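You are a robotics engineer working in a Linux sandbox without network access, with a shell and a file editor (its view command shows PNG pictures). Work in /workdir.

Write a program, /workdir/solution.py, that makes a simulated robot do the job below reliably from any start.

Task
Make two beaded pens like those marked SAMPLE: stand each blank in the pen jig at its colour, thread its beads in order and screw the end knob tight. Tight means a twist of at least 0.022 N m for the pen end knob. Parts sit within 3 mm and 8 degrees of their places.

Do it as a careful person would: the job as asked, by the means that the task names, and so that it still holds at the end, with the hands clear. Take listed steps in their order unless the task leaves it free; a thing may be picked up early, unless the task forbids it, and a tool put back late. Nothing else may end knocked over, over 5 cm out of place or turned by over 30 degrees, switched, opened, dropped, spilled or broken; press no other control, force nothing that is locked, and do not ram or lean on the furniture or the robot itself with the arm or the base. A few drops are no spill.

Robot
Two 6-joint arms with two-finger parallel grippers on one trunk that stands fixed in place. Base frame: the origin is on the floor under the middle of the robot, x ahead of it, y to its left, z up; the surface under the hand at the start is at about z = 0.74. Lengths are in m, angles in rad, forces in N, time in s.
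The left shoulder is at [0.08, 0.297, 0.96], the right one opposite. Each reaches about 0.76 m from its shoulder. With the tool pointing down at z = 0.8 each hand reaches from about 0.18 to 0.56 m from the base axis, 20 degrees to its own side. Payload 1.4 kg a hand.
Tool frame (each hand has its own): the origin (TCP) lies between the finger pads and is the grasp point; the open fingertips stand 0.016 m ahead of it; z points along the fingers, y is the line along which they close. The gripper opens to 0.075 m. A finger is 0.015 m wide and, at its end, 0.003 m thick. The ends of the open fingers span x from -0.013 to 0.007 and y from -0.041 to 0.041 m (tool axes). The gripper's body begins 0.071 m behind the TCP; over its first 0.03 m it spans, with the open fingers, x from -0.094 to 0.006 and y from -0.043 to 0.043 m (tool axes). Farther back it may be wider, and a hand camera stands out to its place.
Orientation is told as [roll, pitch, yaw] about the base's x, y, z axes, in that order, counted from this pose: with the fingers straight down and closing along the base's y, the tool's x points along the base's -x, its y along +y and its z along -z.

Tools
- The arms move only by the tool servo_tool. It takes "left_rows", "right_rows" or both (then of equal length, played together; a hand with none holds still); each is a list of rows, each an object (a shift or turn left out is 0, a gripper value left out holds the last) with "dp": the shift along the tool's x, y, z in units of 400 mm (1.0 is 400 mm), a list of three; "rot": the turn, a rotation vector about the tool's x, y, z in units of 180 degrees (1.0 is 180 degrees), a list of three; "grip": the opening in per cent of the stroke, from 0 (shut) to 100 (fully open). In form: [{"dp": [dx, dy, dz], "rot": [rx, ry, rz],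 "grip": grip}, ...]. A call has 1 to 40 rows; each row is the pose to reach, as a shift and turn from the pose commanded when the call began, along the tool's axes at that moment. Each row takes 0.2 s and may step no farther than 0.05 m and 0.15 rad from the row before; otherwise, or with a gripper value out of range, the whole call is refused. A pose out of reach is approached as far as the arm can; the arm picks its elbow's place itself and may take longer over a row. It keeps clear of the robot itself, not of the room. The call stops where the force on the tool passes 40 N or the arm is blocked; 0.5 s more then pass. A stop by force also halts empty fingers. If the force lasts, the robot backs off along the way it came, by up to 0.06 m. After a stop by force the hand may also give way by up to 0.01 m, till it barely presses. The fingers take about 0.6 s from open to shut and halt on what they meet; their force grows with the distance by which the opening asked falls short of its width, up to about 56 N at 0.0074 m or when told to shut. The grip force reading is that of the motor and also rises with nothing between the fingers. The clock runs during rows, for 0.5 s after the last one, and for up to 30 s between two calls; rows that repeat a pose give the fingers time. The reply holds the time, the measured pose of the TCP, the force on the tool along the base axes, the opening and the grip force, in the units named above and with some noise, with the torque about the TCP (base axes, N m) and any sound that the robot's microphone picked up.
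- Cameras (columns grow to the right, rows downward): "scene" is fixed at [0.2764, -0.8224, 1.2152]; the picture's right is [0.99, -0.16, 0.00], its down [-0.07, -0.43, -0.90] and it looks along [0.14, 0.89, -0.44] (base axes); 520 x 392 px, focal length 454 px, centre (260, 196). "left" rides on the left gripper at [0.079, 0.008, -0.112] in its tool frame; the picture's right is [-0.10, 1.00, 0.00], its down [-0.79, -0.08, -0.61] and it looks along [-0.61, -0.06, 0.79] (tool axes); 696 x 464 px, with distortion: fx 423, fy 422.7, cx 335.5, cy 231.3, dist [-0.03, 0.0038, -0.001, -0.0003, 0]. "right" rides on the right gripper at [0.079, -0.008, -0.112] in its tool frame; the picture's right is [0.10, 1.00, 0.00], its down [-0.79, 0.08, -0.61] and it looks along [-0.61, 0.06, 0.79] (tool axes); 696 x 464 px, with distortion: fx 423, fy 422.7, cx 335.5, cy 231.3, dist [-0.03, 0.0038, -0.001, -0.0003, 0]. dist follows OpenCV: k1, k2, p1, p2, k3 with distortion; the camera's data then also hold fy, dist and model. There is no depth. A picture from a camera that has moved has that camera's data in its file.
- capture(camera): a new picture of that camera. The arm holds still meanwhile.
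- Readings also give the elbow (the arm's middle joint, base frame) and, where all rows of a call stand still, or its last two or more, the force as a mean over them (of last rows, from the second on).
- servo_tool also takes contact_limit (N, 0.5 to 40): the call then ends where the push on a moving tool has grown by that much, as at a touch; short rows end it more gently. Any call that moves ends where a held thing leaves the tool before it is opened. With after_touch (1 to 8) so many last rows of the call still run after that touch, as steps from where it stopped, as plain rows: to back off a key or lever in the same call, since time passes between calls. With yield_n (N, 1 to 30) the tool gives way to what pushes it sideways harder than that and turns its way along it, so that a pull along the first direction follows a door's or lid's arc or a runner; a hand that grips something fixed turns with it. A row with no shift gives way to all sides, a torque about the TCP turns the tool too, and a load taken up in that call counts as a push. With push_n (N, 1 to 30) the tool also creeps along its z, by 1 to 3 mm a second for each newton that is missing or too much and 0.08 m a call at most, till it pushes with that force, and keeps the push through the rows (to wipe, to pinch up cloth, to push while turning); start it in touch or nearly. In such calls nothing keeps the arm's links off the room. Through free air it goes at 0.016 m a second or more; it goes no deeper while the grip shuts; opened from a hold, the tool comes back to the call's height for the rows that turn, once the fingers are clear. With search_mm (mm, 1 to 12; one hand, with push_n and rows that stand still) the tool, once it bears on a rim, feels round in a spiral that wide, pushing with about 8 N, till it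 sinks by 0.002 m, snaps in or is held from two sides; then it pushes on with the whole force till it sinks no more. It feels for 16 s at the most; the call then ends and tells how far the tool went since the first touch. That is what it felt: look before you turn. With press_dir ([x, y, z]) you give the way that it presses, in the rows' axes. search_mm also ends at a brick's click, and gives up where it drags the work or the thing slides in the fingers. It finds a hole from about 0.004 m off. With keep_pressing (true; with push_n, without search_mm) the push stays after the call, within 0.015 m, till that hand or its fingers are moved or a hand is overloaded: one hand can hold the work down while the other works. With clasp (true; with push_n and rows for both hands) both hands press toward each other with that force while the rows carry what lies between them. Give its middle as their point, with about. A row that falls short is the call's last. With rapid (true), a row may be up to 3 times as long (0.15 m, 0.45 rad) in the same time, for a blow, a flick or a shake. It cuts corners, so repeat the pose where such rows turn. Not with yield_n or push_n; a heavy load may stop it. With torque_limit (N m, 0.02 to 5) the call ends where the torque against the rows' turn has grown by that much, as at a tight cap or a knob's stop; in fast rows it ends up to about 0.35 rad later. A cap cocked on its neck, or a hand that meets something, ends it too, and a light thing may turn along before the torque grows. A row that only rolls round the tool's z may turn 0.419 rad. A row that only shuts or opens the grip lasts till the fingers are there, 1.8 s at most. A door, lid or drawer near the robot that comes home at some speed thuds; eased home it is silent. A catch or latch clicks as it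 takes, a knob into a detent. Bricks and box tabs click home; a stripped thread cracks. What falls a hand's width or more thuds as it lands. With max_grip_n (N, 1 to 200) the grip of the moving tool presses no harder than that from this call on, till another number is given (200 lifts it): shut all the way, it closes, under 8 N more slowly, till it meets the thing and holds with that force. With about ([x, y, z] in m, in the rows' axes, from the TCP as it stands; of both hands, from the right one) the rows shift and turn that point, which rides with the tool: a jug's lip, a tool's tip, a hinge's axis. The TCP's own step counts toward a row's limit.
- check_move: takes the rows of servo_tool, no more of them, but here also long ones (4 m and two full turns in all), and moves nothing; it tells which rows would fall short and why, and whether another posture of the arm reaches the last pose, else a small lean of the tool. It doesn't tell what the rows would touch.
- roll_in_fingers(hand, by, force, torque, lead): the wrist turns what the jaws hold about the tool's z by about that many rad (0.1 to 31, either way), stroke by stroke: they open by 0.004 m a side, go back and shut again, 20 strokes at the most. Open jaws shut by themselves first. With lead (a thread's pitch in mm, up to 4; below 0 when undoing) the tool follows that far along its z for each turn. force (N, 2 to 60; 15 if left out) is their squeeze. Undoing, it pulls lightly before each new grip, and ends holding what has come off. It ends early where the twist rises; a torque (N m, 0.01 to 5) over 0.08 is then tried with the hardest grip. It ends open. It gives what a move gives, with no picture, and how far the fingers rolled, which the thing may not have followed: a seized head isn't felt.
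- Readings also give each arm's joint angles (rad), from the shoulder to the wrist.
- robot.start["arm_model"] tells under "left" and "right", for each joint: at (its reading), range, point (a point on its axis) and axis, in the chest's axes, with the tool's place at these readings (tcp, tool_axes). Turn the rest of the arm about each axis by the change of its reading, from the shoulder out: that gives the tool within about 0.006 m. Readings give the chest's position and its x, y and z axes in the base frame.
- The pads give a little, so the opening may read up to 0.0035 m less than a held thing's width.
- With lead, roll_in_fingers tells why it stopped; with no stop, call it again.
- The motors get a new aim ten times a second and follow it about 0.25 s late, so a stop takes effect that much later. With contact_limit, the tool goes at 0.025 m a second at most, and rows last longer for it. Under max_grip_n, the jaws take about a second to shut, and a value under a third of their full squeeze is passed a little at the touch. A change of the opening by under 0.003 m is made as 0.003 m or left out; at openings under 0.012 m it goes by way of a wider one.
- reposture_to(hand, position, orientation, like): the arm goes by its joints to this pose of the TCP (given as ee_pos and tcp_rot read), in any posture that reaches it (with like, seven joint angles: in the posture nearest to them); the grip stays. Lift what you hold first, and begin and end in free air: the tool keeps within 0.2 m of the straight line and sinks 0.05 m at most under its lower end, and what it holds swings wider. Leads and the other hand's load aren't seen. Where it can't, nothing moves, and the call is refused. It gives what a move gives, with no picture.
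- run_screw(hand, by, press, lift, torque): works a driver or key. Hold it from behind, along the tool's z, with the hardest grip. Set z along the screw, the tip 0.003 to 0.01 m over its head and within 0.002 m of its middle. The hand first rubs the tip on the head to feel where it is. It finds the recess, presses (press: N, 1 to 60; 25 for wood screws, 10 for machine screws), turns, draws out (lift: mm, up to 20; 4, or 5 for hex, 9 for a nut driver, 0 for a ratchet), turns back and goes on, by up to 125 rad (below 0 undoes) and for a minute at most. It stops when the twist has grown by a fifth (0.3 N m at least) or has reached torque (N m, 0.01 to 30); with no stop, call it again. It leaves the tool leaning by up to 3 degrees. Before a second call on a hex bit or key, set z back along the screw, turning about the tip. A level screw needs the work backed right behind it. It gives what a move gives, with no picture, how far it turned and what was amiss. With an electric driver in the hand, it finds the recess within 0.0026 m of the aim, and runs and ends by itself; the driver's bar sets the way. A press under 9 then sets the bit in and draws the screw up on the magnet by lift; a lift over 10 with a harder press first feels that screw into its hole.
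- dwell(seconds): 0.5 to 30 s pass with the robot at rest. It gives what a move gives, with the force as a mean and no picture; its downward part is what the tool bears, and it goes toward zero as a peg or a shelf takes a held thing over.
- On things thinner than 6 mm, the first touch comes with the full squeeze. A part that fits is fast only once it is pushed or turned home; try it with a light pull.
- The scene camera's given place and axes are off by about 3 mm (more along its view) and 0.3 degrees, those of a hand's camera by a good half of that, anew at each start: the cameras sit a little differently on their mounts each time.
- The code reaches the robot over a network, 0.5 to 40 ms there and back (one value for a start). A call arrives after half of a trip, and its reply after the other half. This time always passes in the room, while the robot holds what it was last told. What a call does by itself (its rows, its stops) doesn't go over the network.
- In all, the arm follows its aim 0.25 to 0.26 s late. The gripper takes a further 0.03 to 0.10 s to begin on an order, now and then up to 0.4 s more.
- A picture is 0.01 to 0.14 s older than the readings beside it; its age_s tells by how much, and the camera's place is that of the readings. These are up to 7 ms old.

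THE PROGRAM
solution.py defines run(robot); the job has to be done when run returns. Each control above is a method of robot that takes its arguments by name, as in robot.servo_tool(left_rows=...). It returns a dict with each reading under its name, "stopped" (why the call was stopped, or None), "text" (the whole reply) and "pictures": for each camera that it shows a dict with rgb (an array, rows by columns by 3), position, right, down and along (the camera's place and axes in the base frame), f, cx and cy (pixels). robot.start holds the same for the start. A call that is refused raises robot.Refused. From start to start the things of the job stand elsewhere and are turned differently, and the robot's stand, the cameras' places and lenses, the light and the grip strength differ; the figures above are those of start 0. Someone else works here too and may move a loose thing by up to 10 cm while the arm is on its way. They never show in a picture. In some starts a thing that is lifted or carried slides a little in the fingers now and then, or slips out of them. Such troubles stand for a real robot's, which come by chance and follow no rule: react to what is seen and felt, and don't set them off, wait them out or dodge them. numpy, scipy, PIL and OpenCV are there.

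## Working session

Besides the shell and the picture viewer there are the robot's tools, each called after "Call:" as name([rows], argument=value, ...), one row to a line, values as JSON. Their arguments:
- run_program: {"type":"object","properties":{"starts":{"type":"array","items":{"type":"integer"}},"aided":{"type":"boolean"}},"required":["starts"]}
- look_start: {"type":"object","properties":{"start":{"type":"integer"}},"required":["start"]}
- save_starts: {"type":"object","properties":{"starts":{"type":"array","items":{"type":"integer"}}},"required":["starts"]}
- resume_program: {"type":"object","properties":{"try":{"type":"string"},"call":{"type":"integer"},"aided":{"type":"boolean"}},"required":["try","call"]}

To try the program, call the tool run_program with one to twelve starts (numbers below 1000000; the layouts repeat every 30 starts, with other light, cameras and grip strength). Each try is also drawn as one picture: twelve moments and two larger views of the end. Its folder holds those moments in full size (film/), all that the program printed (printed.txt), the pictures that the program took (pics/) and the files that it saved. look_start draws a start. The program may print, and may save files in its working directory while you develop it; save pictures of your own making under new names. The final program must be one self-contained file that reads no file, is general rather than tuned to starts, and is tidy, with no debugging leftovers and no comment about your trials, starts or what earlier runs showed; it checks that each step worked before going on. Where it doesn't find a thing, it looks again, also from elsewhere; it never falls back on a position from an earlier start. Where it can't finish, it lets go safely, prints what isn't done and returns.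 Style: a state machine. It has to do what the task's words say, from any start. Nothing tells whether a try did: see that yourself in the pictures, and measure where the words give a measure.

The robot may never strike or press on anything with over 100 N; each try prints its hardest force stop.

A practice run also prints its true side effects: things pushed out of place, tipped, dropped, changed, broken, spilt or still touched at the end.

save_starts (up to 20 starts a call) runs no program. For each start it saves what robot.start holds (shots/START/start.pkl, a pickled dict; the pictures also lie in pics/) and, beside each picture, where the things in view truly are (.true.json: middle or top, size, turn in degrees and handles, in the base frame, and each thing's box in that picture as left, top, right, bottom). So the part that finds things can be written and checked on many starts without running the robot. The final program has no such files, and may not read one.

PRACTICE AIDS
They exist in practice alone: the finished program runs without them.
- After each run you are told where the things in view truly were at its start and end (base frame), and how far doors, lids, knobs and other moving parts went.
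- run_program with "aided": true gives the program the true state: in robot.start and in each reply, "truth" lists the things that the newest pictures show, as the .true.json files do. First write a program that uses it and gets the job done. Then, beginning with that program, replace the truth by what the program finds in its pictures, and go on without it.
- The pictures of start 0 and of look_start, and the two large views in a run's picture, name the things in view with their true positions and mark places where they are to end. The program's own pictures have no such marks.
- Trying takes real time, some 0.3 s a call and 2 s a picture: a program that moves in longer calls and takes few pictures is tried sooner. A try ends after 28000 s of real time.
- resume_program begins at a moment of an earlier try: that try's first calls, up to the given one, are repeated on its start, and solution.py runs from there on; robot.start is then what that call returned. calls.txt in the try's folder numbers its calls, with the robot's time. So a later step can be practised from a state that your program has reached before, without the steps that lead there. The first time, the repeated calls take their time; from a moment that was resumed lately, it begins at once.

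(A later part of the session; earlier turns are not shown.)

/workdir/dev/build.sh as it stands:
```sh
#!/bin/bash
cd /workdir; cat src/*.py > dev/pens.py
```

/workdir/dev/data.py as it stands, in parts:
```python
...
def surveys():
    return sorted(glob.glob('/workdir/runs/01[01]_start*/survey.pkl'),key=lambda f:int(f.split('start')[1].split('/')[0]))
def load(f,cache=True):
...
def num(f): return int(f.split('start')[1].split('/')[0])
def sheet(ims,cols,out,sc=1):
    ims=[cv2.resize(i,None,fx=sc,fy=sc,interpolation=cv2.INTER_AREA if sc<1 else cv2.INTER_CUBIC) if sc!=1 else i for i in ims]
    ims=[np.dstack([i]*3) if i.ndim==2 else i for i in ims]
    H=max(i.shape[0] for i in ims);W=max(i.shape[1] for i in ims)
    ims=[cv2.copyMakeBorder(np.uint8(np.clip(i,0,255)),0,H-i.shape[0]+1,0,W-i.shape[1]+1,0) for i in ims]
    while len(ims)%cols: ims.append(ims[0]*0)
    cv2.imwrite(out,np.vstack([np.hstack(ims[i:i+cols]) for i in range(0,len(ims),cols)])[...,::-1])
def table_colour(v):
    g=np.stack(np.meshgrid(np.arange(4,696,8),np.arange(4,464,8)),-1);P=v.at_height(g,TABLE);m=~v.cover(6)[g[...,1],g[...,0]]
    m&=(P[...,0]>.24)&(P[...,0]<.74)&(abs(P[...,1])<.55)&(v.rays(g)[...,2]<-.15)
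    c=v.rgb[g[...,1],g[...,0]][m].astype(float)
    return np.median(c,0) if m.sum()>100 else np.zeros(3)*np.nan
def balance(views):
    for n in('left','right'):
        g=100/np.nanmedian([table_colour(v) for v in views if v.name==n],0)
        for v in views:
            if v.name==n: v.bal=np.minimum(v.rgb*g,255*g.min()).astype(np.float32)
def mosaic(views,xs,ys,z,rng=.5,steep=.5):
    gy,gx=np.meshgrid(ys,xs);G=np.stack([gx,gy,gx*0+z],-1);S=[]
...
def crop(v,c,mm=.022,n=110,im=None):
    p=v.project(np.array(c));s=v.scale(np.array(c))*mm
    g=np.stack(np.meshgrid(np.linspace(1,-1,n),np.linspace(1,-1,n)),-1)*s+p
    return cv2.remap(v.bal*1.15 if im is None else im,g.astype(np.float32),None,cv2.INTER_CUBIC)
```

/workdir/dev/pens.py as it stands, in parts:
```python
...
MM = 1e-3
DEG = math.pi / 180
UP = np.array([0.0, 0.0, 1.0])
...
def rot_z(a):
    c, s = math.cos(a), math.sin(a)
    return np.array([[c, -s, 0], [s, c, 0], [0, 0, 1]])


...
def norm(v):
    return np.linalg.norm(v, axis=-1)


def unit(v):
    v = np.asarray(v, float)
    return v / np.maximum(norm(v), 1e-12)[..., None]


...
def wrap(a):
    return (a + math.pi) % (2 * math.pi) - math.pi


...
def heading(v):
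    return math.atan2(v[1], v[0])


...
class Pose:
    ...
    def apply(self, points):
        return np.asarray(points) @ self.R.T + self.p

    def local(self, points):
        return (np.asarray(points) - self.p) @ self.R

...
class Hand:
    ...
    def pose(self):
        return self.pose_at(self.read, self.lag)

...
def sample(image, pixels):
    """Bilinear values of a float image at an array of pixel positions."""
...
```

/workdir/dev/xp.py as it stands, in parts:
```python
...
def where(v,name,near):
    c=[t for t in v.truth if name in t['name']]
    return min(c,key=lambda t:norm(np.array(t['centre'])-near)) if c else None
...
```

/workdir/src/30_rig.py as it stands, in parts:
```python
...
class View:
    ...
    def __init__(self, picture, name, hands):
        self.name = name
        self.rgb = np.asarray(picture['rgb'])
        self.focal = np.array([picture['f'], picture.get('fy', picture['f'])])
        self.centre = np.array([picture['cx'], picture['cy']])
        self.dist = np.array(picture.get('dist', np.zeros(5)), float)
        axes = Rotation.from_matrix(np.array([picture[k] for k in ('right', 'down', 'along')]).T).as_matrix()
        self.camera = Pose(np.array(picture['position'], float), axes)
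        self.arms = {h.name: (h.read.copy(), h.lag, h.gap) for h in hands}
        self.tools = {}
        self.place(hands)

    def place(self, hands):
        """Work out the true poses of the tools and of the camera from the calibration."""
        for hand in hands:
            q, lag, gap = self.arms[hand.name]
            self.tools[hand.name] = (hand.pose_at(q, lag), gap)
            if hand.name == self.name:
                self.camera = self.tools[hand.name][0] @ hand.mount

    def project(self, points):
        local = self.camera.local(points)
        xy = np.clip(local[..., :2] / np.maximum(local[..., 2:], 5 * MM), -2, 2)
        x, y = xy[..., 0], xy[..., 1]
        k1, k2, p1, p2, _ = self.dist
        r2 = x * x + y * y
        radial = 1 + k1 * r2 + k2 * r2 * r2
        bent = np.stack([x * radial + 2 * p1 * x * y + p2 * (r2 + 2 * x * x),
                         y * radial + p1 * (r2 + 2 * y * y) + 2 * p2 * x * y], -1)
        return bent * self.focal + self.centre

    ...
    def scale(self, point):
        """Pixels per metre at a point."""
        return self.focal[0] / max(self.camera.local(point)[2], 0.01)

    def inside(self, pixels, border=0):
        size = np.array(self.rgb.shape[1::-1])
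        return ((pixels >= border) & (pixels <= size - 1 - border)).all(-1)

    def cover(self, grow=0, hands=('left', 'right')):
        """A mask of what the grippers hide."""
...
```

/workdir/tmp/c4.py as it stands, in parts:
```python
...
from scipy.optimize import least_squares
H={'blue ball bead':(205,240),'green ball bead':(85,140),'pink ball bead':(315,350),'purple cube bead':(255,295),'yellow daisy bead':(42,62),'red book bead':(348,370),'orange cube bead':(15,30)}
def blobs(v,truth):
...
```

View /workdir/tmp/a.png

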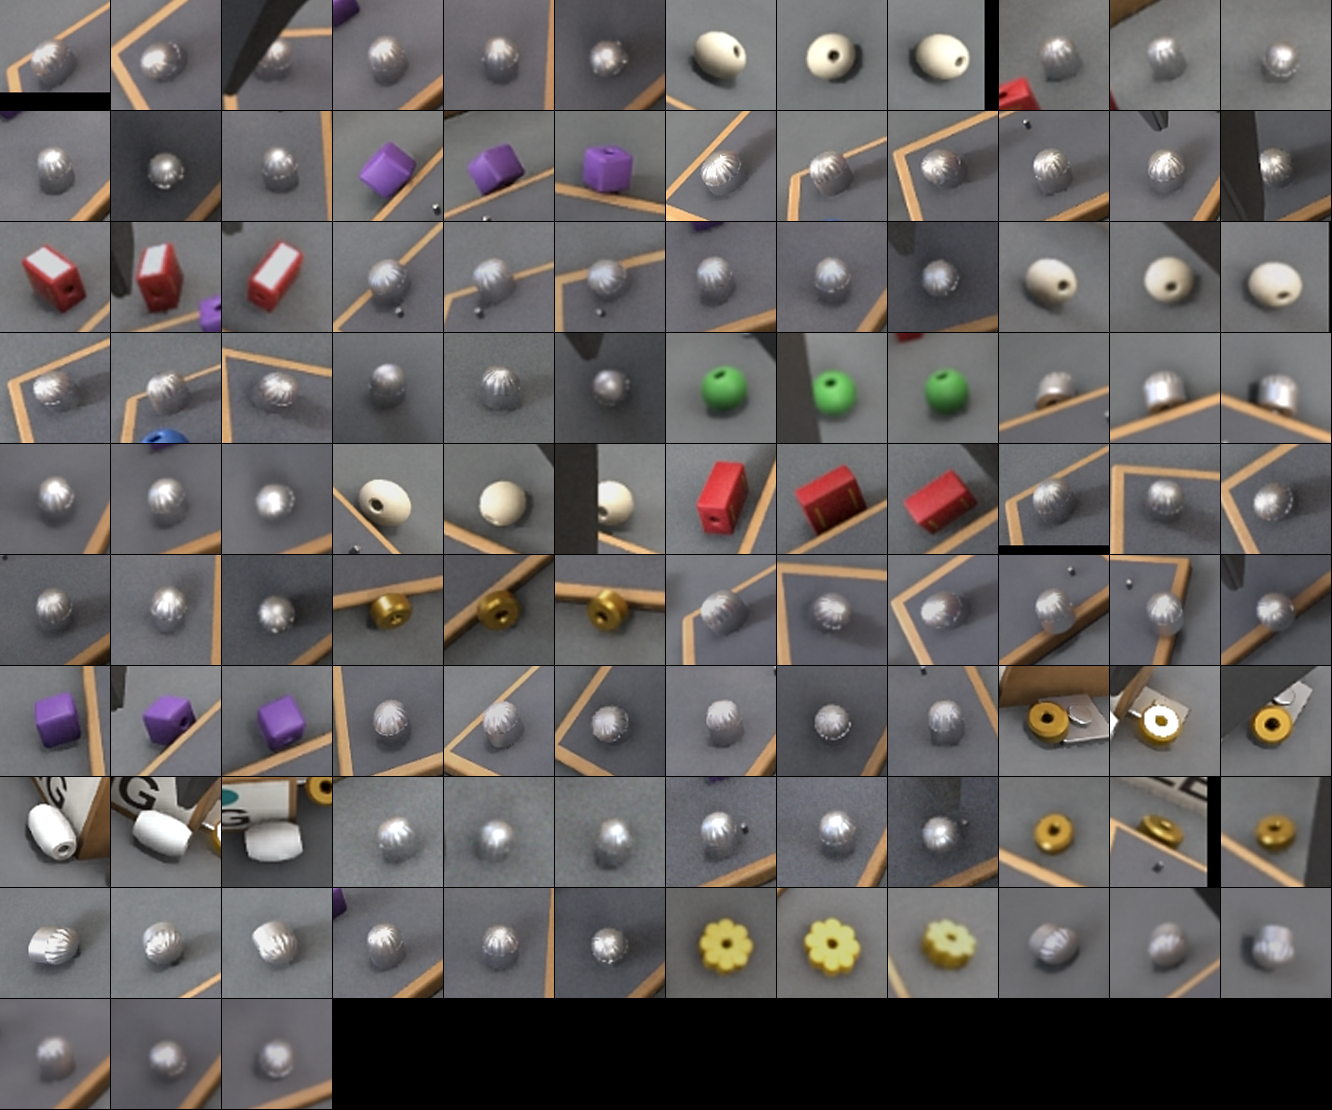

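```bash
cd /workdir && cat > tmp/t.py <<'E'
import sys;sys.path.insert(0,'dev')
from xp import *
hands,views,truth=load(surveys()[0]);balance(views)
g={n:100/np.nanmedian([table_colour(v) for v in views if v.name==n],0) for n in('left','right')}
ims=[]
def add(v,c,mm=.018):
    v.bal=np.minimum(v.rgb*g[v.name],255*g[v.name].min()).astype(np.float32);ims.append(crop(v,c,mm,220))
for run,tags in(('015',['near','lifted']),('018',['near','lifted','hover']),('014',['near','lifted','side'])):
    V=pickle.load(open(f'runs/{run}_start0/views.pkl','rb'))
    for v in V:
        if v.tag in tags:
            tool=v.tools[v.name][0]
            if v.tag=='side':tool=v.tools['left' if v.name=='right' else 'right'][0]
            add(v,tool.apply([0,0,.009])-(.02*UP if v.tag=='near' else .004*UP))
for f in surveys()[:3]:
    hands,views,truth=load(f);balance(views)
    for t in truth:
        if any(k in t['name'] for k in('purple','daisy','barrel')):
            c=np.array(t['centre']);vs=[v for v in views if v.inside(v.project(c),20) and v.camera.local(c)[2]>0 and not v.cover(3)[int(v.project(c)[1]),int(v.project(c)[0])]]
            v=min(vs,key=lambda v:norm(v.camera.p-c)-.15*unit(c-v.camera.p)[2]);ims.append(crop(v,c,.018,220))
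print(len(ims));sheet(ims[:36],6,'tmp/a.png')
E
rm -f tmp/a.png; python tmp/t.py 2>&1 | grep -v Warn
```

```text
38
```

View /workdir/tmp/a.png

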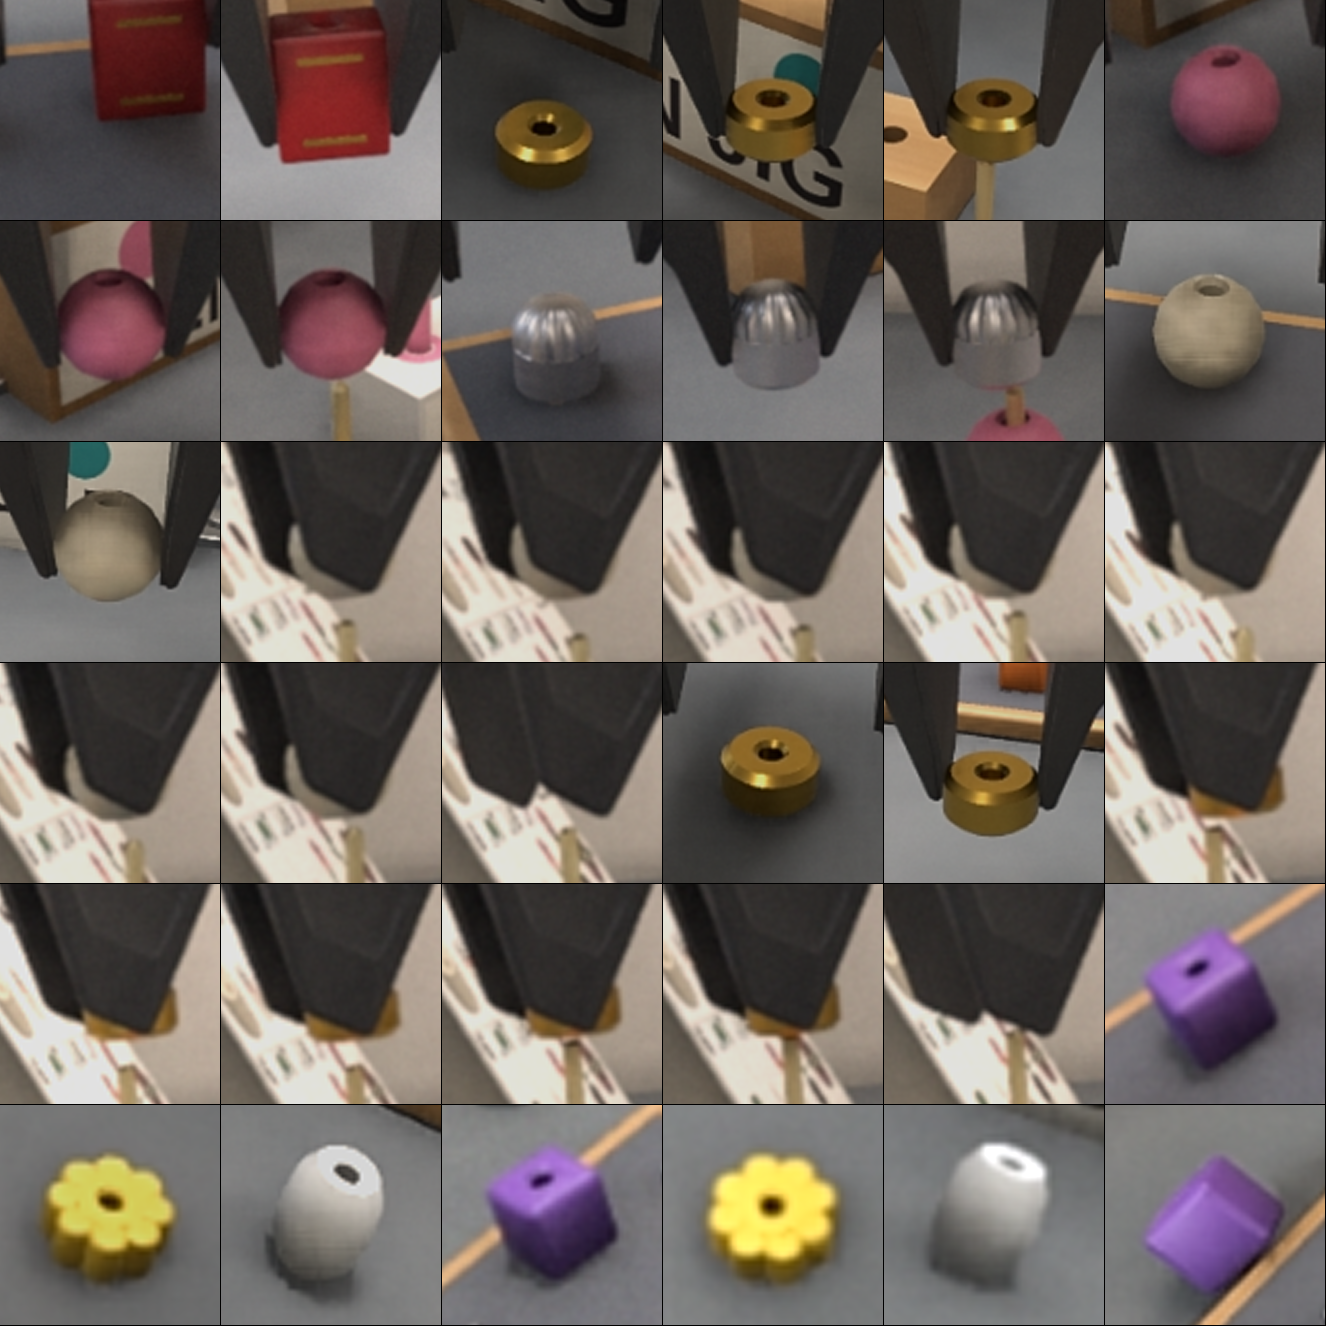

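```bash
cd /workdir && cat > src/50_parts.py <<'E'
# ---------------------------------------------------------------- parts and their outlines

@dataclass(frozen=True)
class Colour:
    """A range of hue (degrees), saturation and brightness (the table has 100)."""
    hue: float
    spread: float
    pale: float
    vivid: float = 2.0
    dark: float = 22.0
    bright: float = 999.0

    def likeness(self, hsv):
        off = abs((hsv[..., 0] - self.hue + 180) % 360 - 180)
        terms = [(self.spread - off) / (0.4 * self.spread), (hsv[..., 1] - self.pale) / (0.03 + 0.25 * abs(self.pale)),
                 (self.vivid - hsv[..., 1]) / 0.06, (hsv[..., 2] - self.dark) / (1 + 0.25 * self.dark),
                 (self.bright - hsv[..., 2]) / (0.3 * self.bright)]
        return np.clip(terms, 0, 1).prod(0, dtype=np.float32)


def lathe(*profile):
    """Points of a solid of revolution from pairs of radius and height in mm."""
    turns = np.arange(18) * 20 * DEG
    return np.array([(r * math.cos(a), r * math.sin(a), z) for r, z in profile for a in turns]) * [1.008 * MM, 1.008 * MM, MM]


def block(size, bevel):
    corners = np.array(list(itertools.product((-0.5, 0.5), repeat=3)))
    return np.vstack([corners * (np.array(size) - 2 * bevel * (1 - face)) for face in np.eye(3)]) * MM


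@dataclass(eq=False)
class Kind:
    """A sort of part: its colour and the points whose hull is its shape, with z along its bore."""
    name: str
    colour: Colour
    points: np.ndarray
    bores: tuple = (-1, 1)      # the ends at which a hole shows
    square: bool = False        # it has to be gripped by opposite faces
    cut: tuple = ()             # the ends at which the shape merely leaves off

    @property
    def size(self):
        return np.ptp(self.points, axis=0)

    @property
    def height(self):
        return self.size[2]

    @property
    def radius(self):
        return norm(self.points[:, :2]).max()


BALL = lathe(*[(math.sqrt(81 - z * z), z) for z in (-8, -6.2, -3.4, 0, 3.4, 6.2, 8)])
CUBE = block((15, 15, 15), 0.7)
PINK, TEAL = Colour(345, 22, 0.2), Colour(178, 30, 0.2)
WOOD, BRASS = Colour(30, 14, 0.28), Colour(44, 22, 0.18)
GOLD = Kind('gold spacer', Colour(42, 13, 0.42), lathe((6.6, -4), (8, -2.6), (8, 2.6), (6.6, 4)))
KNOB = Kind('end knob', Colour(0, 999, -1, 0.17, 106), bores=(-1,),
            points=lathe((6.7, -7.75), (7, -7.2), (7, 0.8), (6.3, 3.8), (4.6, 6.1), (2.2, 7.4), (0, 7.75)))
BEADS = [GOLD,
         Kind('cream ball', Colour(48, 34, 0.055, 0.34, 65), BALL),
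         Kind('pink ball', Colour(340, 19, 0.2, 0.68), BALL),
         Kind('green ball', Colour(116, 36, 0.2), BALL),
         Kind('blue ball', Colour(218, 24, 0.3), BALL),
         Kind('red book', Colour(0, 14, 0.48), block((18, 12, 22), 0.3), square=True),
         Kind('purple cube', Colour(270, 26, 0.26), CUBE, square=True),
         Kind('orange cube', Colour(24, 12, 0.5), CUBE, square=True),
         Kind('yellow daisy', Colour(52, 13, 0.35), lathe((9, -5), (10.1, -3.8), (10.1, 3.8), (9, 5))),
         Kind('white barrel', Colour(0, 999, -1, 0.12, 120),
              lathe((5, -10.5), (6.6, -6.5), (7.4, -2.2), (7.4, 2.2), (6.6, 6.5), (5, 10.5)))]


def to_hsv(rgb):
    return cv2.cvtColor(np.ascontiguousarray(rgb, np.float32), cv2.COLOR_RGB2HSV)


def blur(image, sigma):
    return cv2.GaussianBlur(image, (0, 0), sigma)


def slopes(image):
    return [cv2.Sobel(image, cv2.CV_32F, *order, scale=0.125) for order in ((1, 0), (0, 1))]


class Patch:
    """The piece of a picture around a point, seen head-on, as evidence for one kind of part."""
    RAYS = np.stack([np.cos(np.arange(48) * 7.5 * DEG), np.sin(np.arange(48) * 7.5 * DEG)], 1).astype(np.float32)
    SIDES = RAYS[np.arange(48) % 3 != 2] @ rot_z(3.75 * DEG)[:2, :2].astype(np.float32)

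    def __init__(self, view, point, kind, hidden, margin=0.012):
        ahead = unit(point - view.camera.p)
        right = unit(np.cross(ahead, UP + 0.001))
        self.kind = kind
        self.frame = Pose(view.camera.p, np.array([right, np.cross(ahead, right), ahead]).T)
        self.step = max(0.3 * MM, 0.7 / view.scale(point))
        self.zoom = norm(point - view.camera.p) / self.step
        self.half = int((norm(kind.points).max() + margin) / self.step)
        grid = (np.moveaxis(np.mgrid[:2 * self.half + 1, :2 * self.half + 1][::-1], 0, -1) - self.half) * self.step
        pixels = view.project(point + grid @ self.frame.R[:, :2].T)
        self.rgb = sample(view.balanced(), pixels)
        clear = np.float32(view.inside(pixels, 1) & (sample(np.float32(hidden), pixels) < 0.01))
        inner = blur(cv2.erode(clear, np.ones((3, 3))), 1.0) ** 2
        likeness = kind.colour.likeness(to_hsv(blur(self.rgb, 0.7)))
        shade = np.log(blur(self.rgb, 1.0) + 12)
        light = shade.mean(2, keepdims=True)
        across, down = slopes(np.dstack([light, 1.5 * (shade - light)]))
        xx, yy, xy = (across * across).sum(2), (down * down).sum(2), (across * down).sum(2)
        peak = cv2.dilate(xx + yy, np.ones((5, 5))) + 0.012 ** 2
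        self.edges = np.dstack([(xx - yy) / peak, 2 * xy / peak, *(3.6 * s for s in slopes(blur(likeness, 1.3)))]) * inner[..., None]
        self.area = np.dstack([blur(likeness * clear, 1.5), clear, light])

    def pixels(self, local):
        return (local[..., :2] / local[..., 2:] * self.zoom + self.half).astype(np.float32)

    def outline(self, centres, axes):
        """For each pose: the middle in the patch, and points and normals around the outline."""
        middle = self.pixels(centres)[:, None]
        corners = self.pixels(centres[:, None] + self.kind.points @ axes.transpose(0, 2, 1)) - middle
        rim = np.take_along_axis(corners, (corners @ self.RAYS.T).argmax(1)[..., None], 1)
        chords = np.roll(rim, -1, 1) - rim
        lengths = norm(chords).astype(float) + 1e-4
        walked = np.cumsum(lengths / lengths.sum(1, keepdims=True))
        wanted = (np.arange(len(rim) * 40) + 0.5) / 40
        k = np.searchsorted(walked, wanted)
        left = (walked[k] - wanted) * np.repeat(lengths.sum(1), 40)
        along = unit(chords.reshape(-1, 2)[k])
        points = (rim + chords).reshape(-1, 2)[k] - left[:, None] * along
        return middle, points.reshape(-1, 40, 2), (along[:, ::-1] * [1, -1]).reshape(-1, 40, 2)

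    def match(self, positions, rotations):
        """How well the part in each of these poses explains the patch, and how much of its outline is in view."""
        centres, axes = self.frame.local(positions), self.frame.R.T @ rotations
        middle, rim, normal = self.outline(centres, axes)
        bore = axes[:, :, 2]
        counts = np.ones(rim.shape[:2])
        for end in self.kind.cut:
            counts *= end * (normal * unit(bore[:, None, :2])).sum(2) < 0.3
        nx, ny = normal[..., 0], normal[..., 1]
        edges = sample(self.edges, middle + rim)
        contour = (nx * nx - ny * ny) * edges[..., 0] + 2 * nx * ny * edges[..., 1] - 0.6 * (nx * edges[..., 2] + ny * edges[..., 3])
        inside, outside = sample(self.area, middle + 0.65 * rim), sample(self.area, middle + rim + 1.8 * MM / self.step * normal)
        score = ((contour + 0.6 * (inside[..., 0] - outside[..., 0])) * counts).sum(1) / counts.sum(1)
        for end in self.kind.bores:
            mouth = centres + end * self.kind.height / 2 * bore
            facing = np.clip((-end * (bore * unit(mouth)).sum(1) - 0.2) / 0.35, 0, 1)
            ring = self.RAYS[::6] @ axes[:, :, :2].transpose(0, 2, 1)
            hole, land = (sample(self.area, self.pixels(mouth[:, None] + r * ring)) for r in (1.1 * MM, 3.6 * MM))
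            dark = np.tanh((land[..., 2] - hole[..., 2].mean(1, keepdims=True)) / 0.25) * land[..., 1] * hole[..., 1]
            score += 0.5 * facing * (np.sort(dark, 1)[:, :6].mean(1) - 0.25 * hole[..., 1].mean(1))
        return score, (sample(self.area, middle + rim)[..., 1] * counts).sum(1) / counts.sum(1)


@dataclass
class Fit:
    pose: Pose
    score: float        # the match, less the doubt about the pose
    quality: float      # the match of what is in view
    seen: float         # the share of the outline that is in view


def fit_pose(patches, guesses, spread, turn=(0, 0, 0), doubt=None, rounds=9, keep=4):
    """Climb from the best guesses to the pose that the patches show.

    spread maps unit noise to a shift, turn scales the noise about the part's own axes, and
    doubt(positions, rotations) is taken off the match."""
    random = np.random.default_rng(0)

    def judge(positions, rotations):
        score, seen = np.mean([patch.match(positions, rotations) for patch in patches], 0)
        return score - (doubt(positions, rotations) if doubt else 0), score, seen

    positions, rotations = np.array([g.p for g in guesses]), np.array([g.R for g in guesses])
    best = np.argsort(-judge(positions, rotations)[0])[:keep]
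    positions, rotations = positions[best], rotations[best]
    brood = 120 // len(best)
    for size in np.geomspace(1, 0.07, rounds):
        noise = random.normal(size=(len(best), brood, 6)) * size
        noise[:, 0] = 0
        noise[:, 1::3, 3:] = 0
        positions = (positions[:, None] + noise[..., :3] @ np.transpose(spread)).reshape(-1, 3)
        rotations = np.repeat(rotations, brood, 0) @ Rotation.from_rotvec(noise[..., 3:].reshape(-1, 3) * turn).as_matrix()
        worth, score, seen = judge(positions, rotations)
        best = worth.reshape(-1, brood).argmax(1) + brood * np.arange(len(best))
        positions, rotations = positions[best], rotations[best]
    k = worth[best].argmax()
    return Fit(Pose(positions[k], rotations[k]), worth[best[k]], score[best[k]] / max(seen[best[k]], 0.35), seen[best[k]])

E
python - <<'E'
s=open('/workdir/src/30_rig.py').read()
s=s.replace('''        self.tools = {}
        self.place(hands)
''','''        self.tools = {}
        self.gain = np.ones(3)
        self.place(hands)
''')
s=s.replace('''    def project(self, points):''','''    def balanced(self):
        """The picture with the colour cast taken out, so that the table is a grey of 100."""
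        return np.minimum(self.rgb * self.gain.astype(np.float32), np.float32(255 * self.gain.min()))

    def project(self, points):''')
open('/workdir/src/30_rig.py','w').write(s)
s=open('/workdir/dev/data.py').read()
s=s.replace("if v.name==n: v.bal=np.minimum(v.rgb*g,255*g.min()).astype(np.float32)","""if v.name==n:
                t=np.mean(table_colour(v)*g);v.gain=g*(100/t if t==t else 1);v.bal=v.balanced()""")
s+='''
def kind_of(name):
    return KNOB if 'knob' in name else next((k for k in BEADS if k.name in name),None)
def overlay(patch,pose,n=160):
    im=cv2.resize(np.uint8(np.clip(patch.rgb*1.2*(.6+.4*patch.area[...,1:2]),0,255)),(n,n),interpolation=cv2.INTER_CUBIC);s=n/patch.rgb.shape[0]
    c=patch.frame.local(pose.p[None]);A=(patch.frame.R.T@pose.R)[None];m,r,_=patch.outline(c,A)
    for p in (m+r)[0]:
        x,y=np.int32((p+.5)*s)
        if 0<=x<n and 0<=y<n: im[y,x]=(0,255,0)
    for e in patch.kind.bores:
        mo=c+e*patch.kind.height/2*A[:,:,2]
        if -e*A[0,:,2]@unit(mo[0])>0: cv2.drawMarker(im,tuple(np.int32((patch.pixels(mo)[0]+.5)*s).tolist()),(0,255,255),cv2.MARKER_CROSS,4)
    return im
'''
open('/workdir/dev/data.py','w').write(s)
E
sh dev/build.sh
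cat > tmp/t.py <<'E'
import sys;sys.path.insert(0,'dev')
from data import *
import time
ims=[];S={}
for f in surveys():
    hands,views,truth=load(f);balance(views);cov={id(v):v.cover(3) for v in views}
    for t in truth:
        k=kind_of(t['name'])
        if not k or t['tilt']>3:continue
        c=np.array(t['centre']);vs=[v for v in views if v.inside(v.project(c),20) and v.camera.local(c)[2]>0 and not cov[id(v)][int(v.project(c)[1]),int(v.project(c)[0])]]
        vs.sort(key=lambda v:norm(v.camera.p-c));t0=time.time()
        P=[Patch(v,c,k,cov[id(v)]) for v in vs[:4]];t1=time.time()
        F=fit_pose(P,[Pose(c+.002,rot_z(a)) for a in(np.arange(0,180,15)*DEG if k.square else[0])],np.eye(3)*.002,(0,0,.2*k.square))
        e=(F.pose.p-c)*1e3;S.setdefault(k.name,[]).append([*e,F.quality,wrap(2*(heading(F.pose.R[:,0])-t['yaw']*DEG)*(2 if 'cube' in k.name else 1))/DEG/2*k.square])
        if num(f) in(1,16):ims+=[overlay(p,F.pose) for p in P[:2]]
print(t1-t0,time.time()-t1)
for k,v in S.items():print(k,len(v),np.mean(v,0),np.std(v,0),np.min(v,0)[3])
sheet(ims,9,'tmp/a.png')
E
rm -f tmp/a.png; python tmp/t.py 2>&1 | grep -v Warn
```

```text
0.0190579891204834 0.06432557106018066
cream ball 9 [-0.61 -0.32 -0.93  1.34  0.  ] [0.78 0.94 1.43 0.38 0.  ] 0.774520194804394
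gold spacer 33 [-0.6  -0.13 -0.77  1.62  0.  ] [0.98 0.89 2.14 0.23 0.  ] 1.0879134897043166
red book 10 [-0.52 -0.45 -1.12  1.66  1.92] [1.26 0.8  1.12 0.13 1.35] 1.4575063449148304
pink ball 12 [-1.   -0.23  0.62  2.    0.  ] [0.6  1.01 0.9  0.1  0.  ] 1.8773265737340359
purple cube 10 [-0.81  0.01 -0.24  1.82 -1.25] [1.23 0.62 1.59 0.13 4.56] 1.5528222600420718
yellow daisy 11 [-0.63 -0.34 -1.51  1.65  0.  ] [1.25 0.88 2.22 0.37 0.  ] 0.9150469702669489
white barrel 11 [-0.44 -0.16  0.6   1.32  0.  ] [0.95 0.91 1.89 0.31 0.  ] 0.48766398952319623
green ball 11 [-1.31  0.08 -1.2   1.88  0.  ] [0.76 1.09 1.67 0.22 0.  ] 1.4261024318739548
end knob 21 [-0.93  0.84  0.3   0.74  0.  ] [1.14 0.79 1.41 0.07 0.  ] 0.5934914591261121
blue ball 12 [-0.96  0.29  1.16  2.1   0.  ] [0.79 0.44 0.85 0.13 0.  ] 1.924959815424733
orange cube 12 [-0.49 -0.27  0.81  1.7   0.46] [0.7  0.75 1.11 0.23 3.27] 1.1795105911337374
```

View /workdir/tmp/a.png

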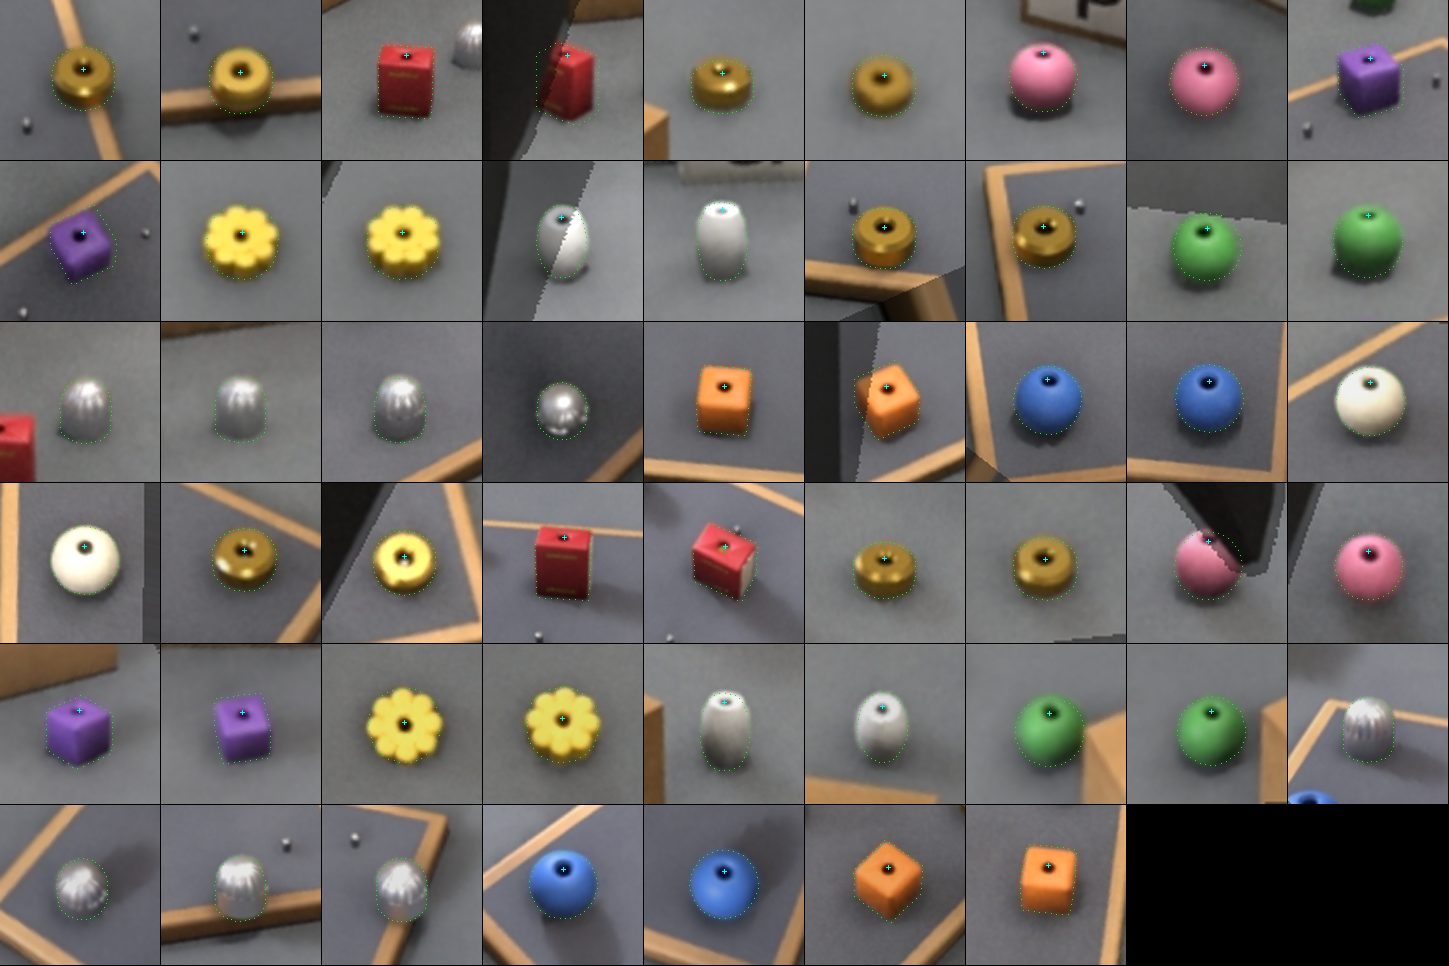

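```bash
cd /workdir && ls runs/012_start0; cat runs/012_start0/solution.py; cat > tmp/t.py <<'E'
import sys;sys.path.insert(0,'dev')
from xp import *
V=pickle.load(open('runs/012_start0/views.pkl','rb'));ims=[]
for v in V:
    b=where(v,'pink pen',np.zeros(3))
    if not b:continue
    print(v.tag,v.name,b)
    c=np.array(b['centre']);im=v.rgb.copy()
    for z in range(-80,90,10):
        p=v.project(c+z*MM*UP+.009*unit(np.cross(c-v.camera.p,UP)));cv2.circle(im,tuple(np.int32(p).tolist()),1,(0,255,0) if z else (255,0,0),-1)
    ims.append(im[::-1,::-1])
sheet(ims[:6],2,'tmp/a.png')
E
rm -f tmp/a.png; python tmp/t.py
```

```text
01_pre.png
02_at.png
03_grip.png
04_lift.png
05_over.png
06_side.png
07_side.png
calls.txt
film
film.png
pics
printed.txt
solution.py
state.pkl
views.pkl
import sys;sys.path.insert(0,'/workdir/dev')
from xp import *
def run(robot):
    rig=setup(robot,'/workdir/runs/010_start0/calib.pkl');L,R=rig.hands
    B=np.array([.628,.148,.817]);H=np.array([.497,-.005,.79])
    space=Space(solids0()+pen(.606,.204));full=Space(solids0()+pen(.606,.204)+pen(.628,.148))
    rig.travel(R,R.rest,full)
    A=attitude(-20*DEG,60*DEG);G=Pose(B-A[:,2]*.004,A);pre=G.shifted(-.05*unit(level(A[:,2]))+.01*UP)
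    print(space.clearance(L.spheres(L.joints_for(G),.04)))
    rig.travel(L,L.joints_for(pre),full,.04);v=snap(rig,L,'pre');st(rig,L,'pre')
    rig.glide(L,G);st(rig,L,'at');v=snap(rig,L,'at')
    rig.grip(L,0,max_grip_n=25);st(rig,L,'grip');v=snap(rig,L,'grip');print(tr(v,'pink pen'))
    print(rig.reply['text'])
    rig.glide(L,G.shifted(.075*UP),step=.005);st(rig,L,'lift');v=snap(rig,L,'lift');print(tr(v,'pink pen'),tr(v,'teal pen'))
    A=attitude(-30*DEG,60*DEG);P=Pose(H+(.817-.745+.012)*UP-A[:,2]*.004,A)
    rig.glide(L,P.shifted(.02*UP),step=.02);rig.glide(L,P);st(rig,L,'over');v=snap(rig,L,'over');print(tr(v,'pink pen'))
    q=watch(rig,R,H+.015*UP,space,prefer=-30*DEG,dist=.19);rig.travel(R,q,space);v=snap(rig,R,'side');print(tr(v,'pink pen'))
    for k in range(1):
        s=rig.glide(L,P.shifted(-.06*UP),step=.004,contact_limit=8);st(rig,L,'down');print(rig.reply['text']);v=snap(rig,R,'side');print(tr(v,'pink pen'))
    save(rig)
pre left {'name': 'pink pen blank', 'centre': [0.628, 0.148, 0.827], 'size': [0.012, 0.012, 0.164], 'yaw': -69.0, 'tilt': 0, 'foot_top_z': [0.745, 0.909]}
at left {'name': 'pink pen blank', 'centre': [0.628, 0.148, 0.827], 'size': [0.012, 0.012, 0.164], 'yaw': -69.0, 'tilt': 0, 'foot_top_z': [0.745, 0.909]}
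grip left {'name': 'pink pen blank', 'centre': [0.628, 0.149, 0.827], 'size': [0.012, 0.012, 0.164], 'yaw': -70.0, 'tilt': 0, 'foot_top_z': [0.745, 0.909]}
lift left {'name': 'pink pen blank', 'centre': [0.626, 0.149, 0.893], 'size': [0.012, 0.012, 0.164], 'yaw': -70.0, 'tilt': 1, 'foot_top_z': [0.811, 0.975]}
over left {'name': 'pink pen blank', 'centre': [0.497, -0.005, 0.884], 'size': [0.012, 0.012, 0.164], 'yaw': -84.0, 'tilt': 1, 'foot_top_z': [0.802, 0.966]}
side right {'name': 'pink pen blank', 'centre': [0.497, -0.005, 0.884], 'size': [0.012, 0.012, 0.164], 'yaw': -84.0, 'tilt': 1, 'foot_top_z': [0.802, 0.966]}
side right {'name': 'pink pen blank', 'centre': [0.497, -0.005, 0.828], 'size': [0.012, 0.012, 0.164], 'yaw': -84.0, 'tilt': 1, 'foot_top_z': [0.746, 0.91]}
```

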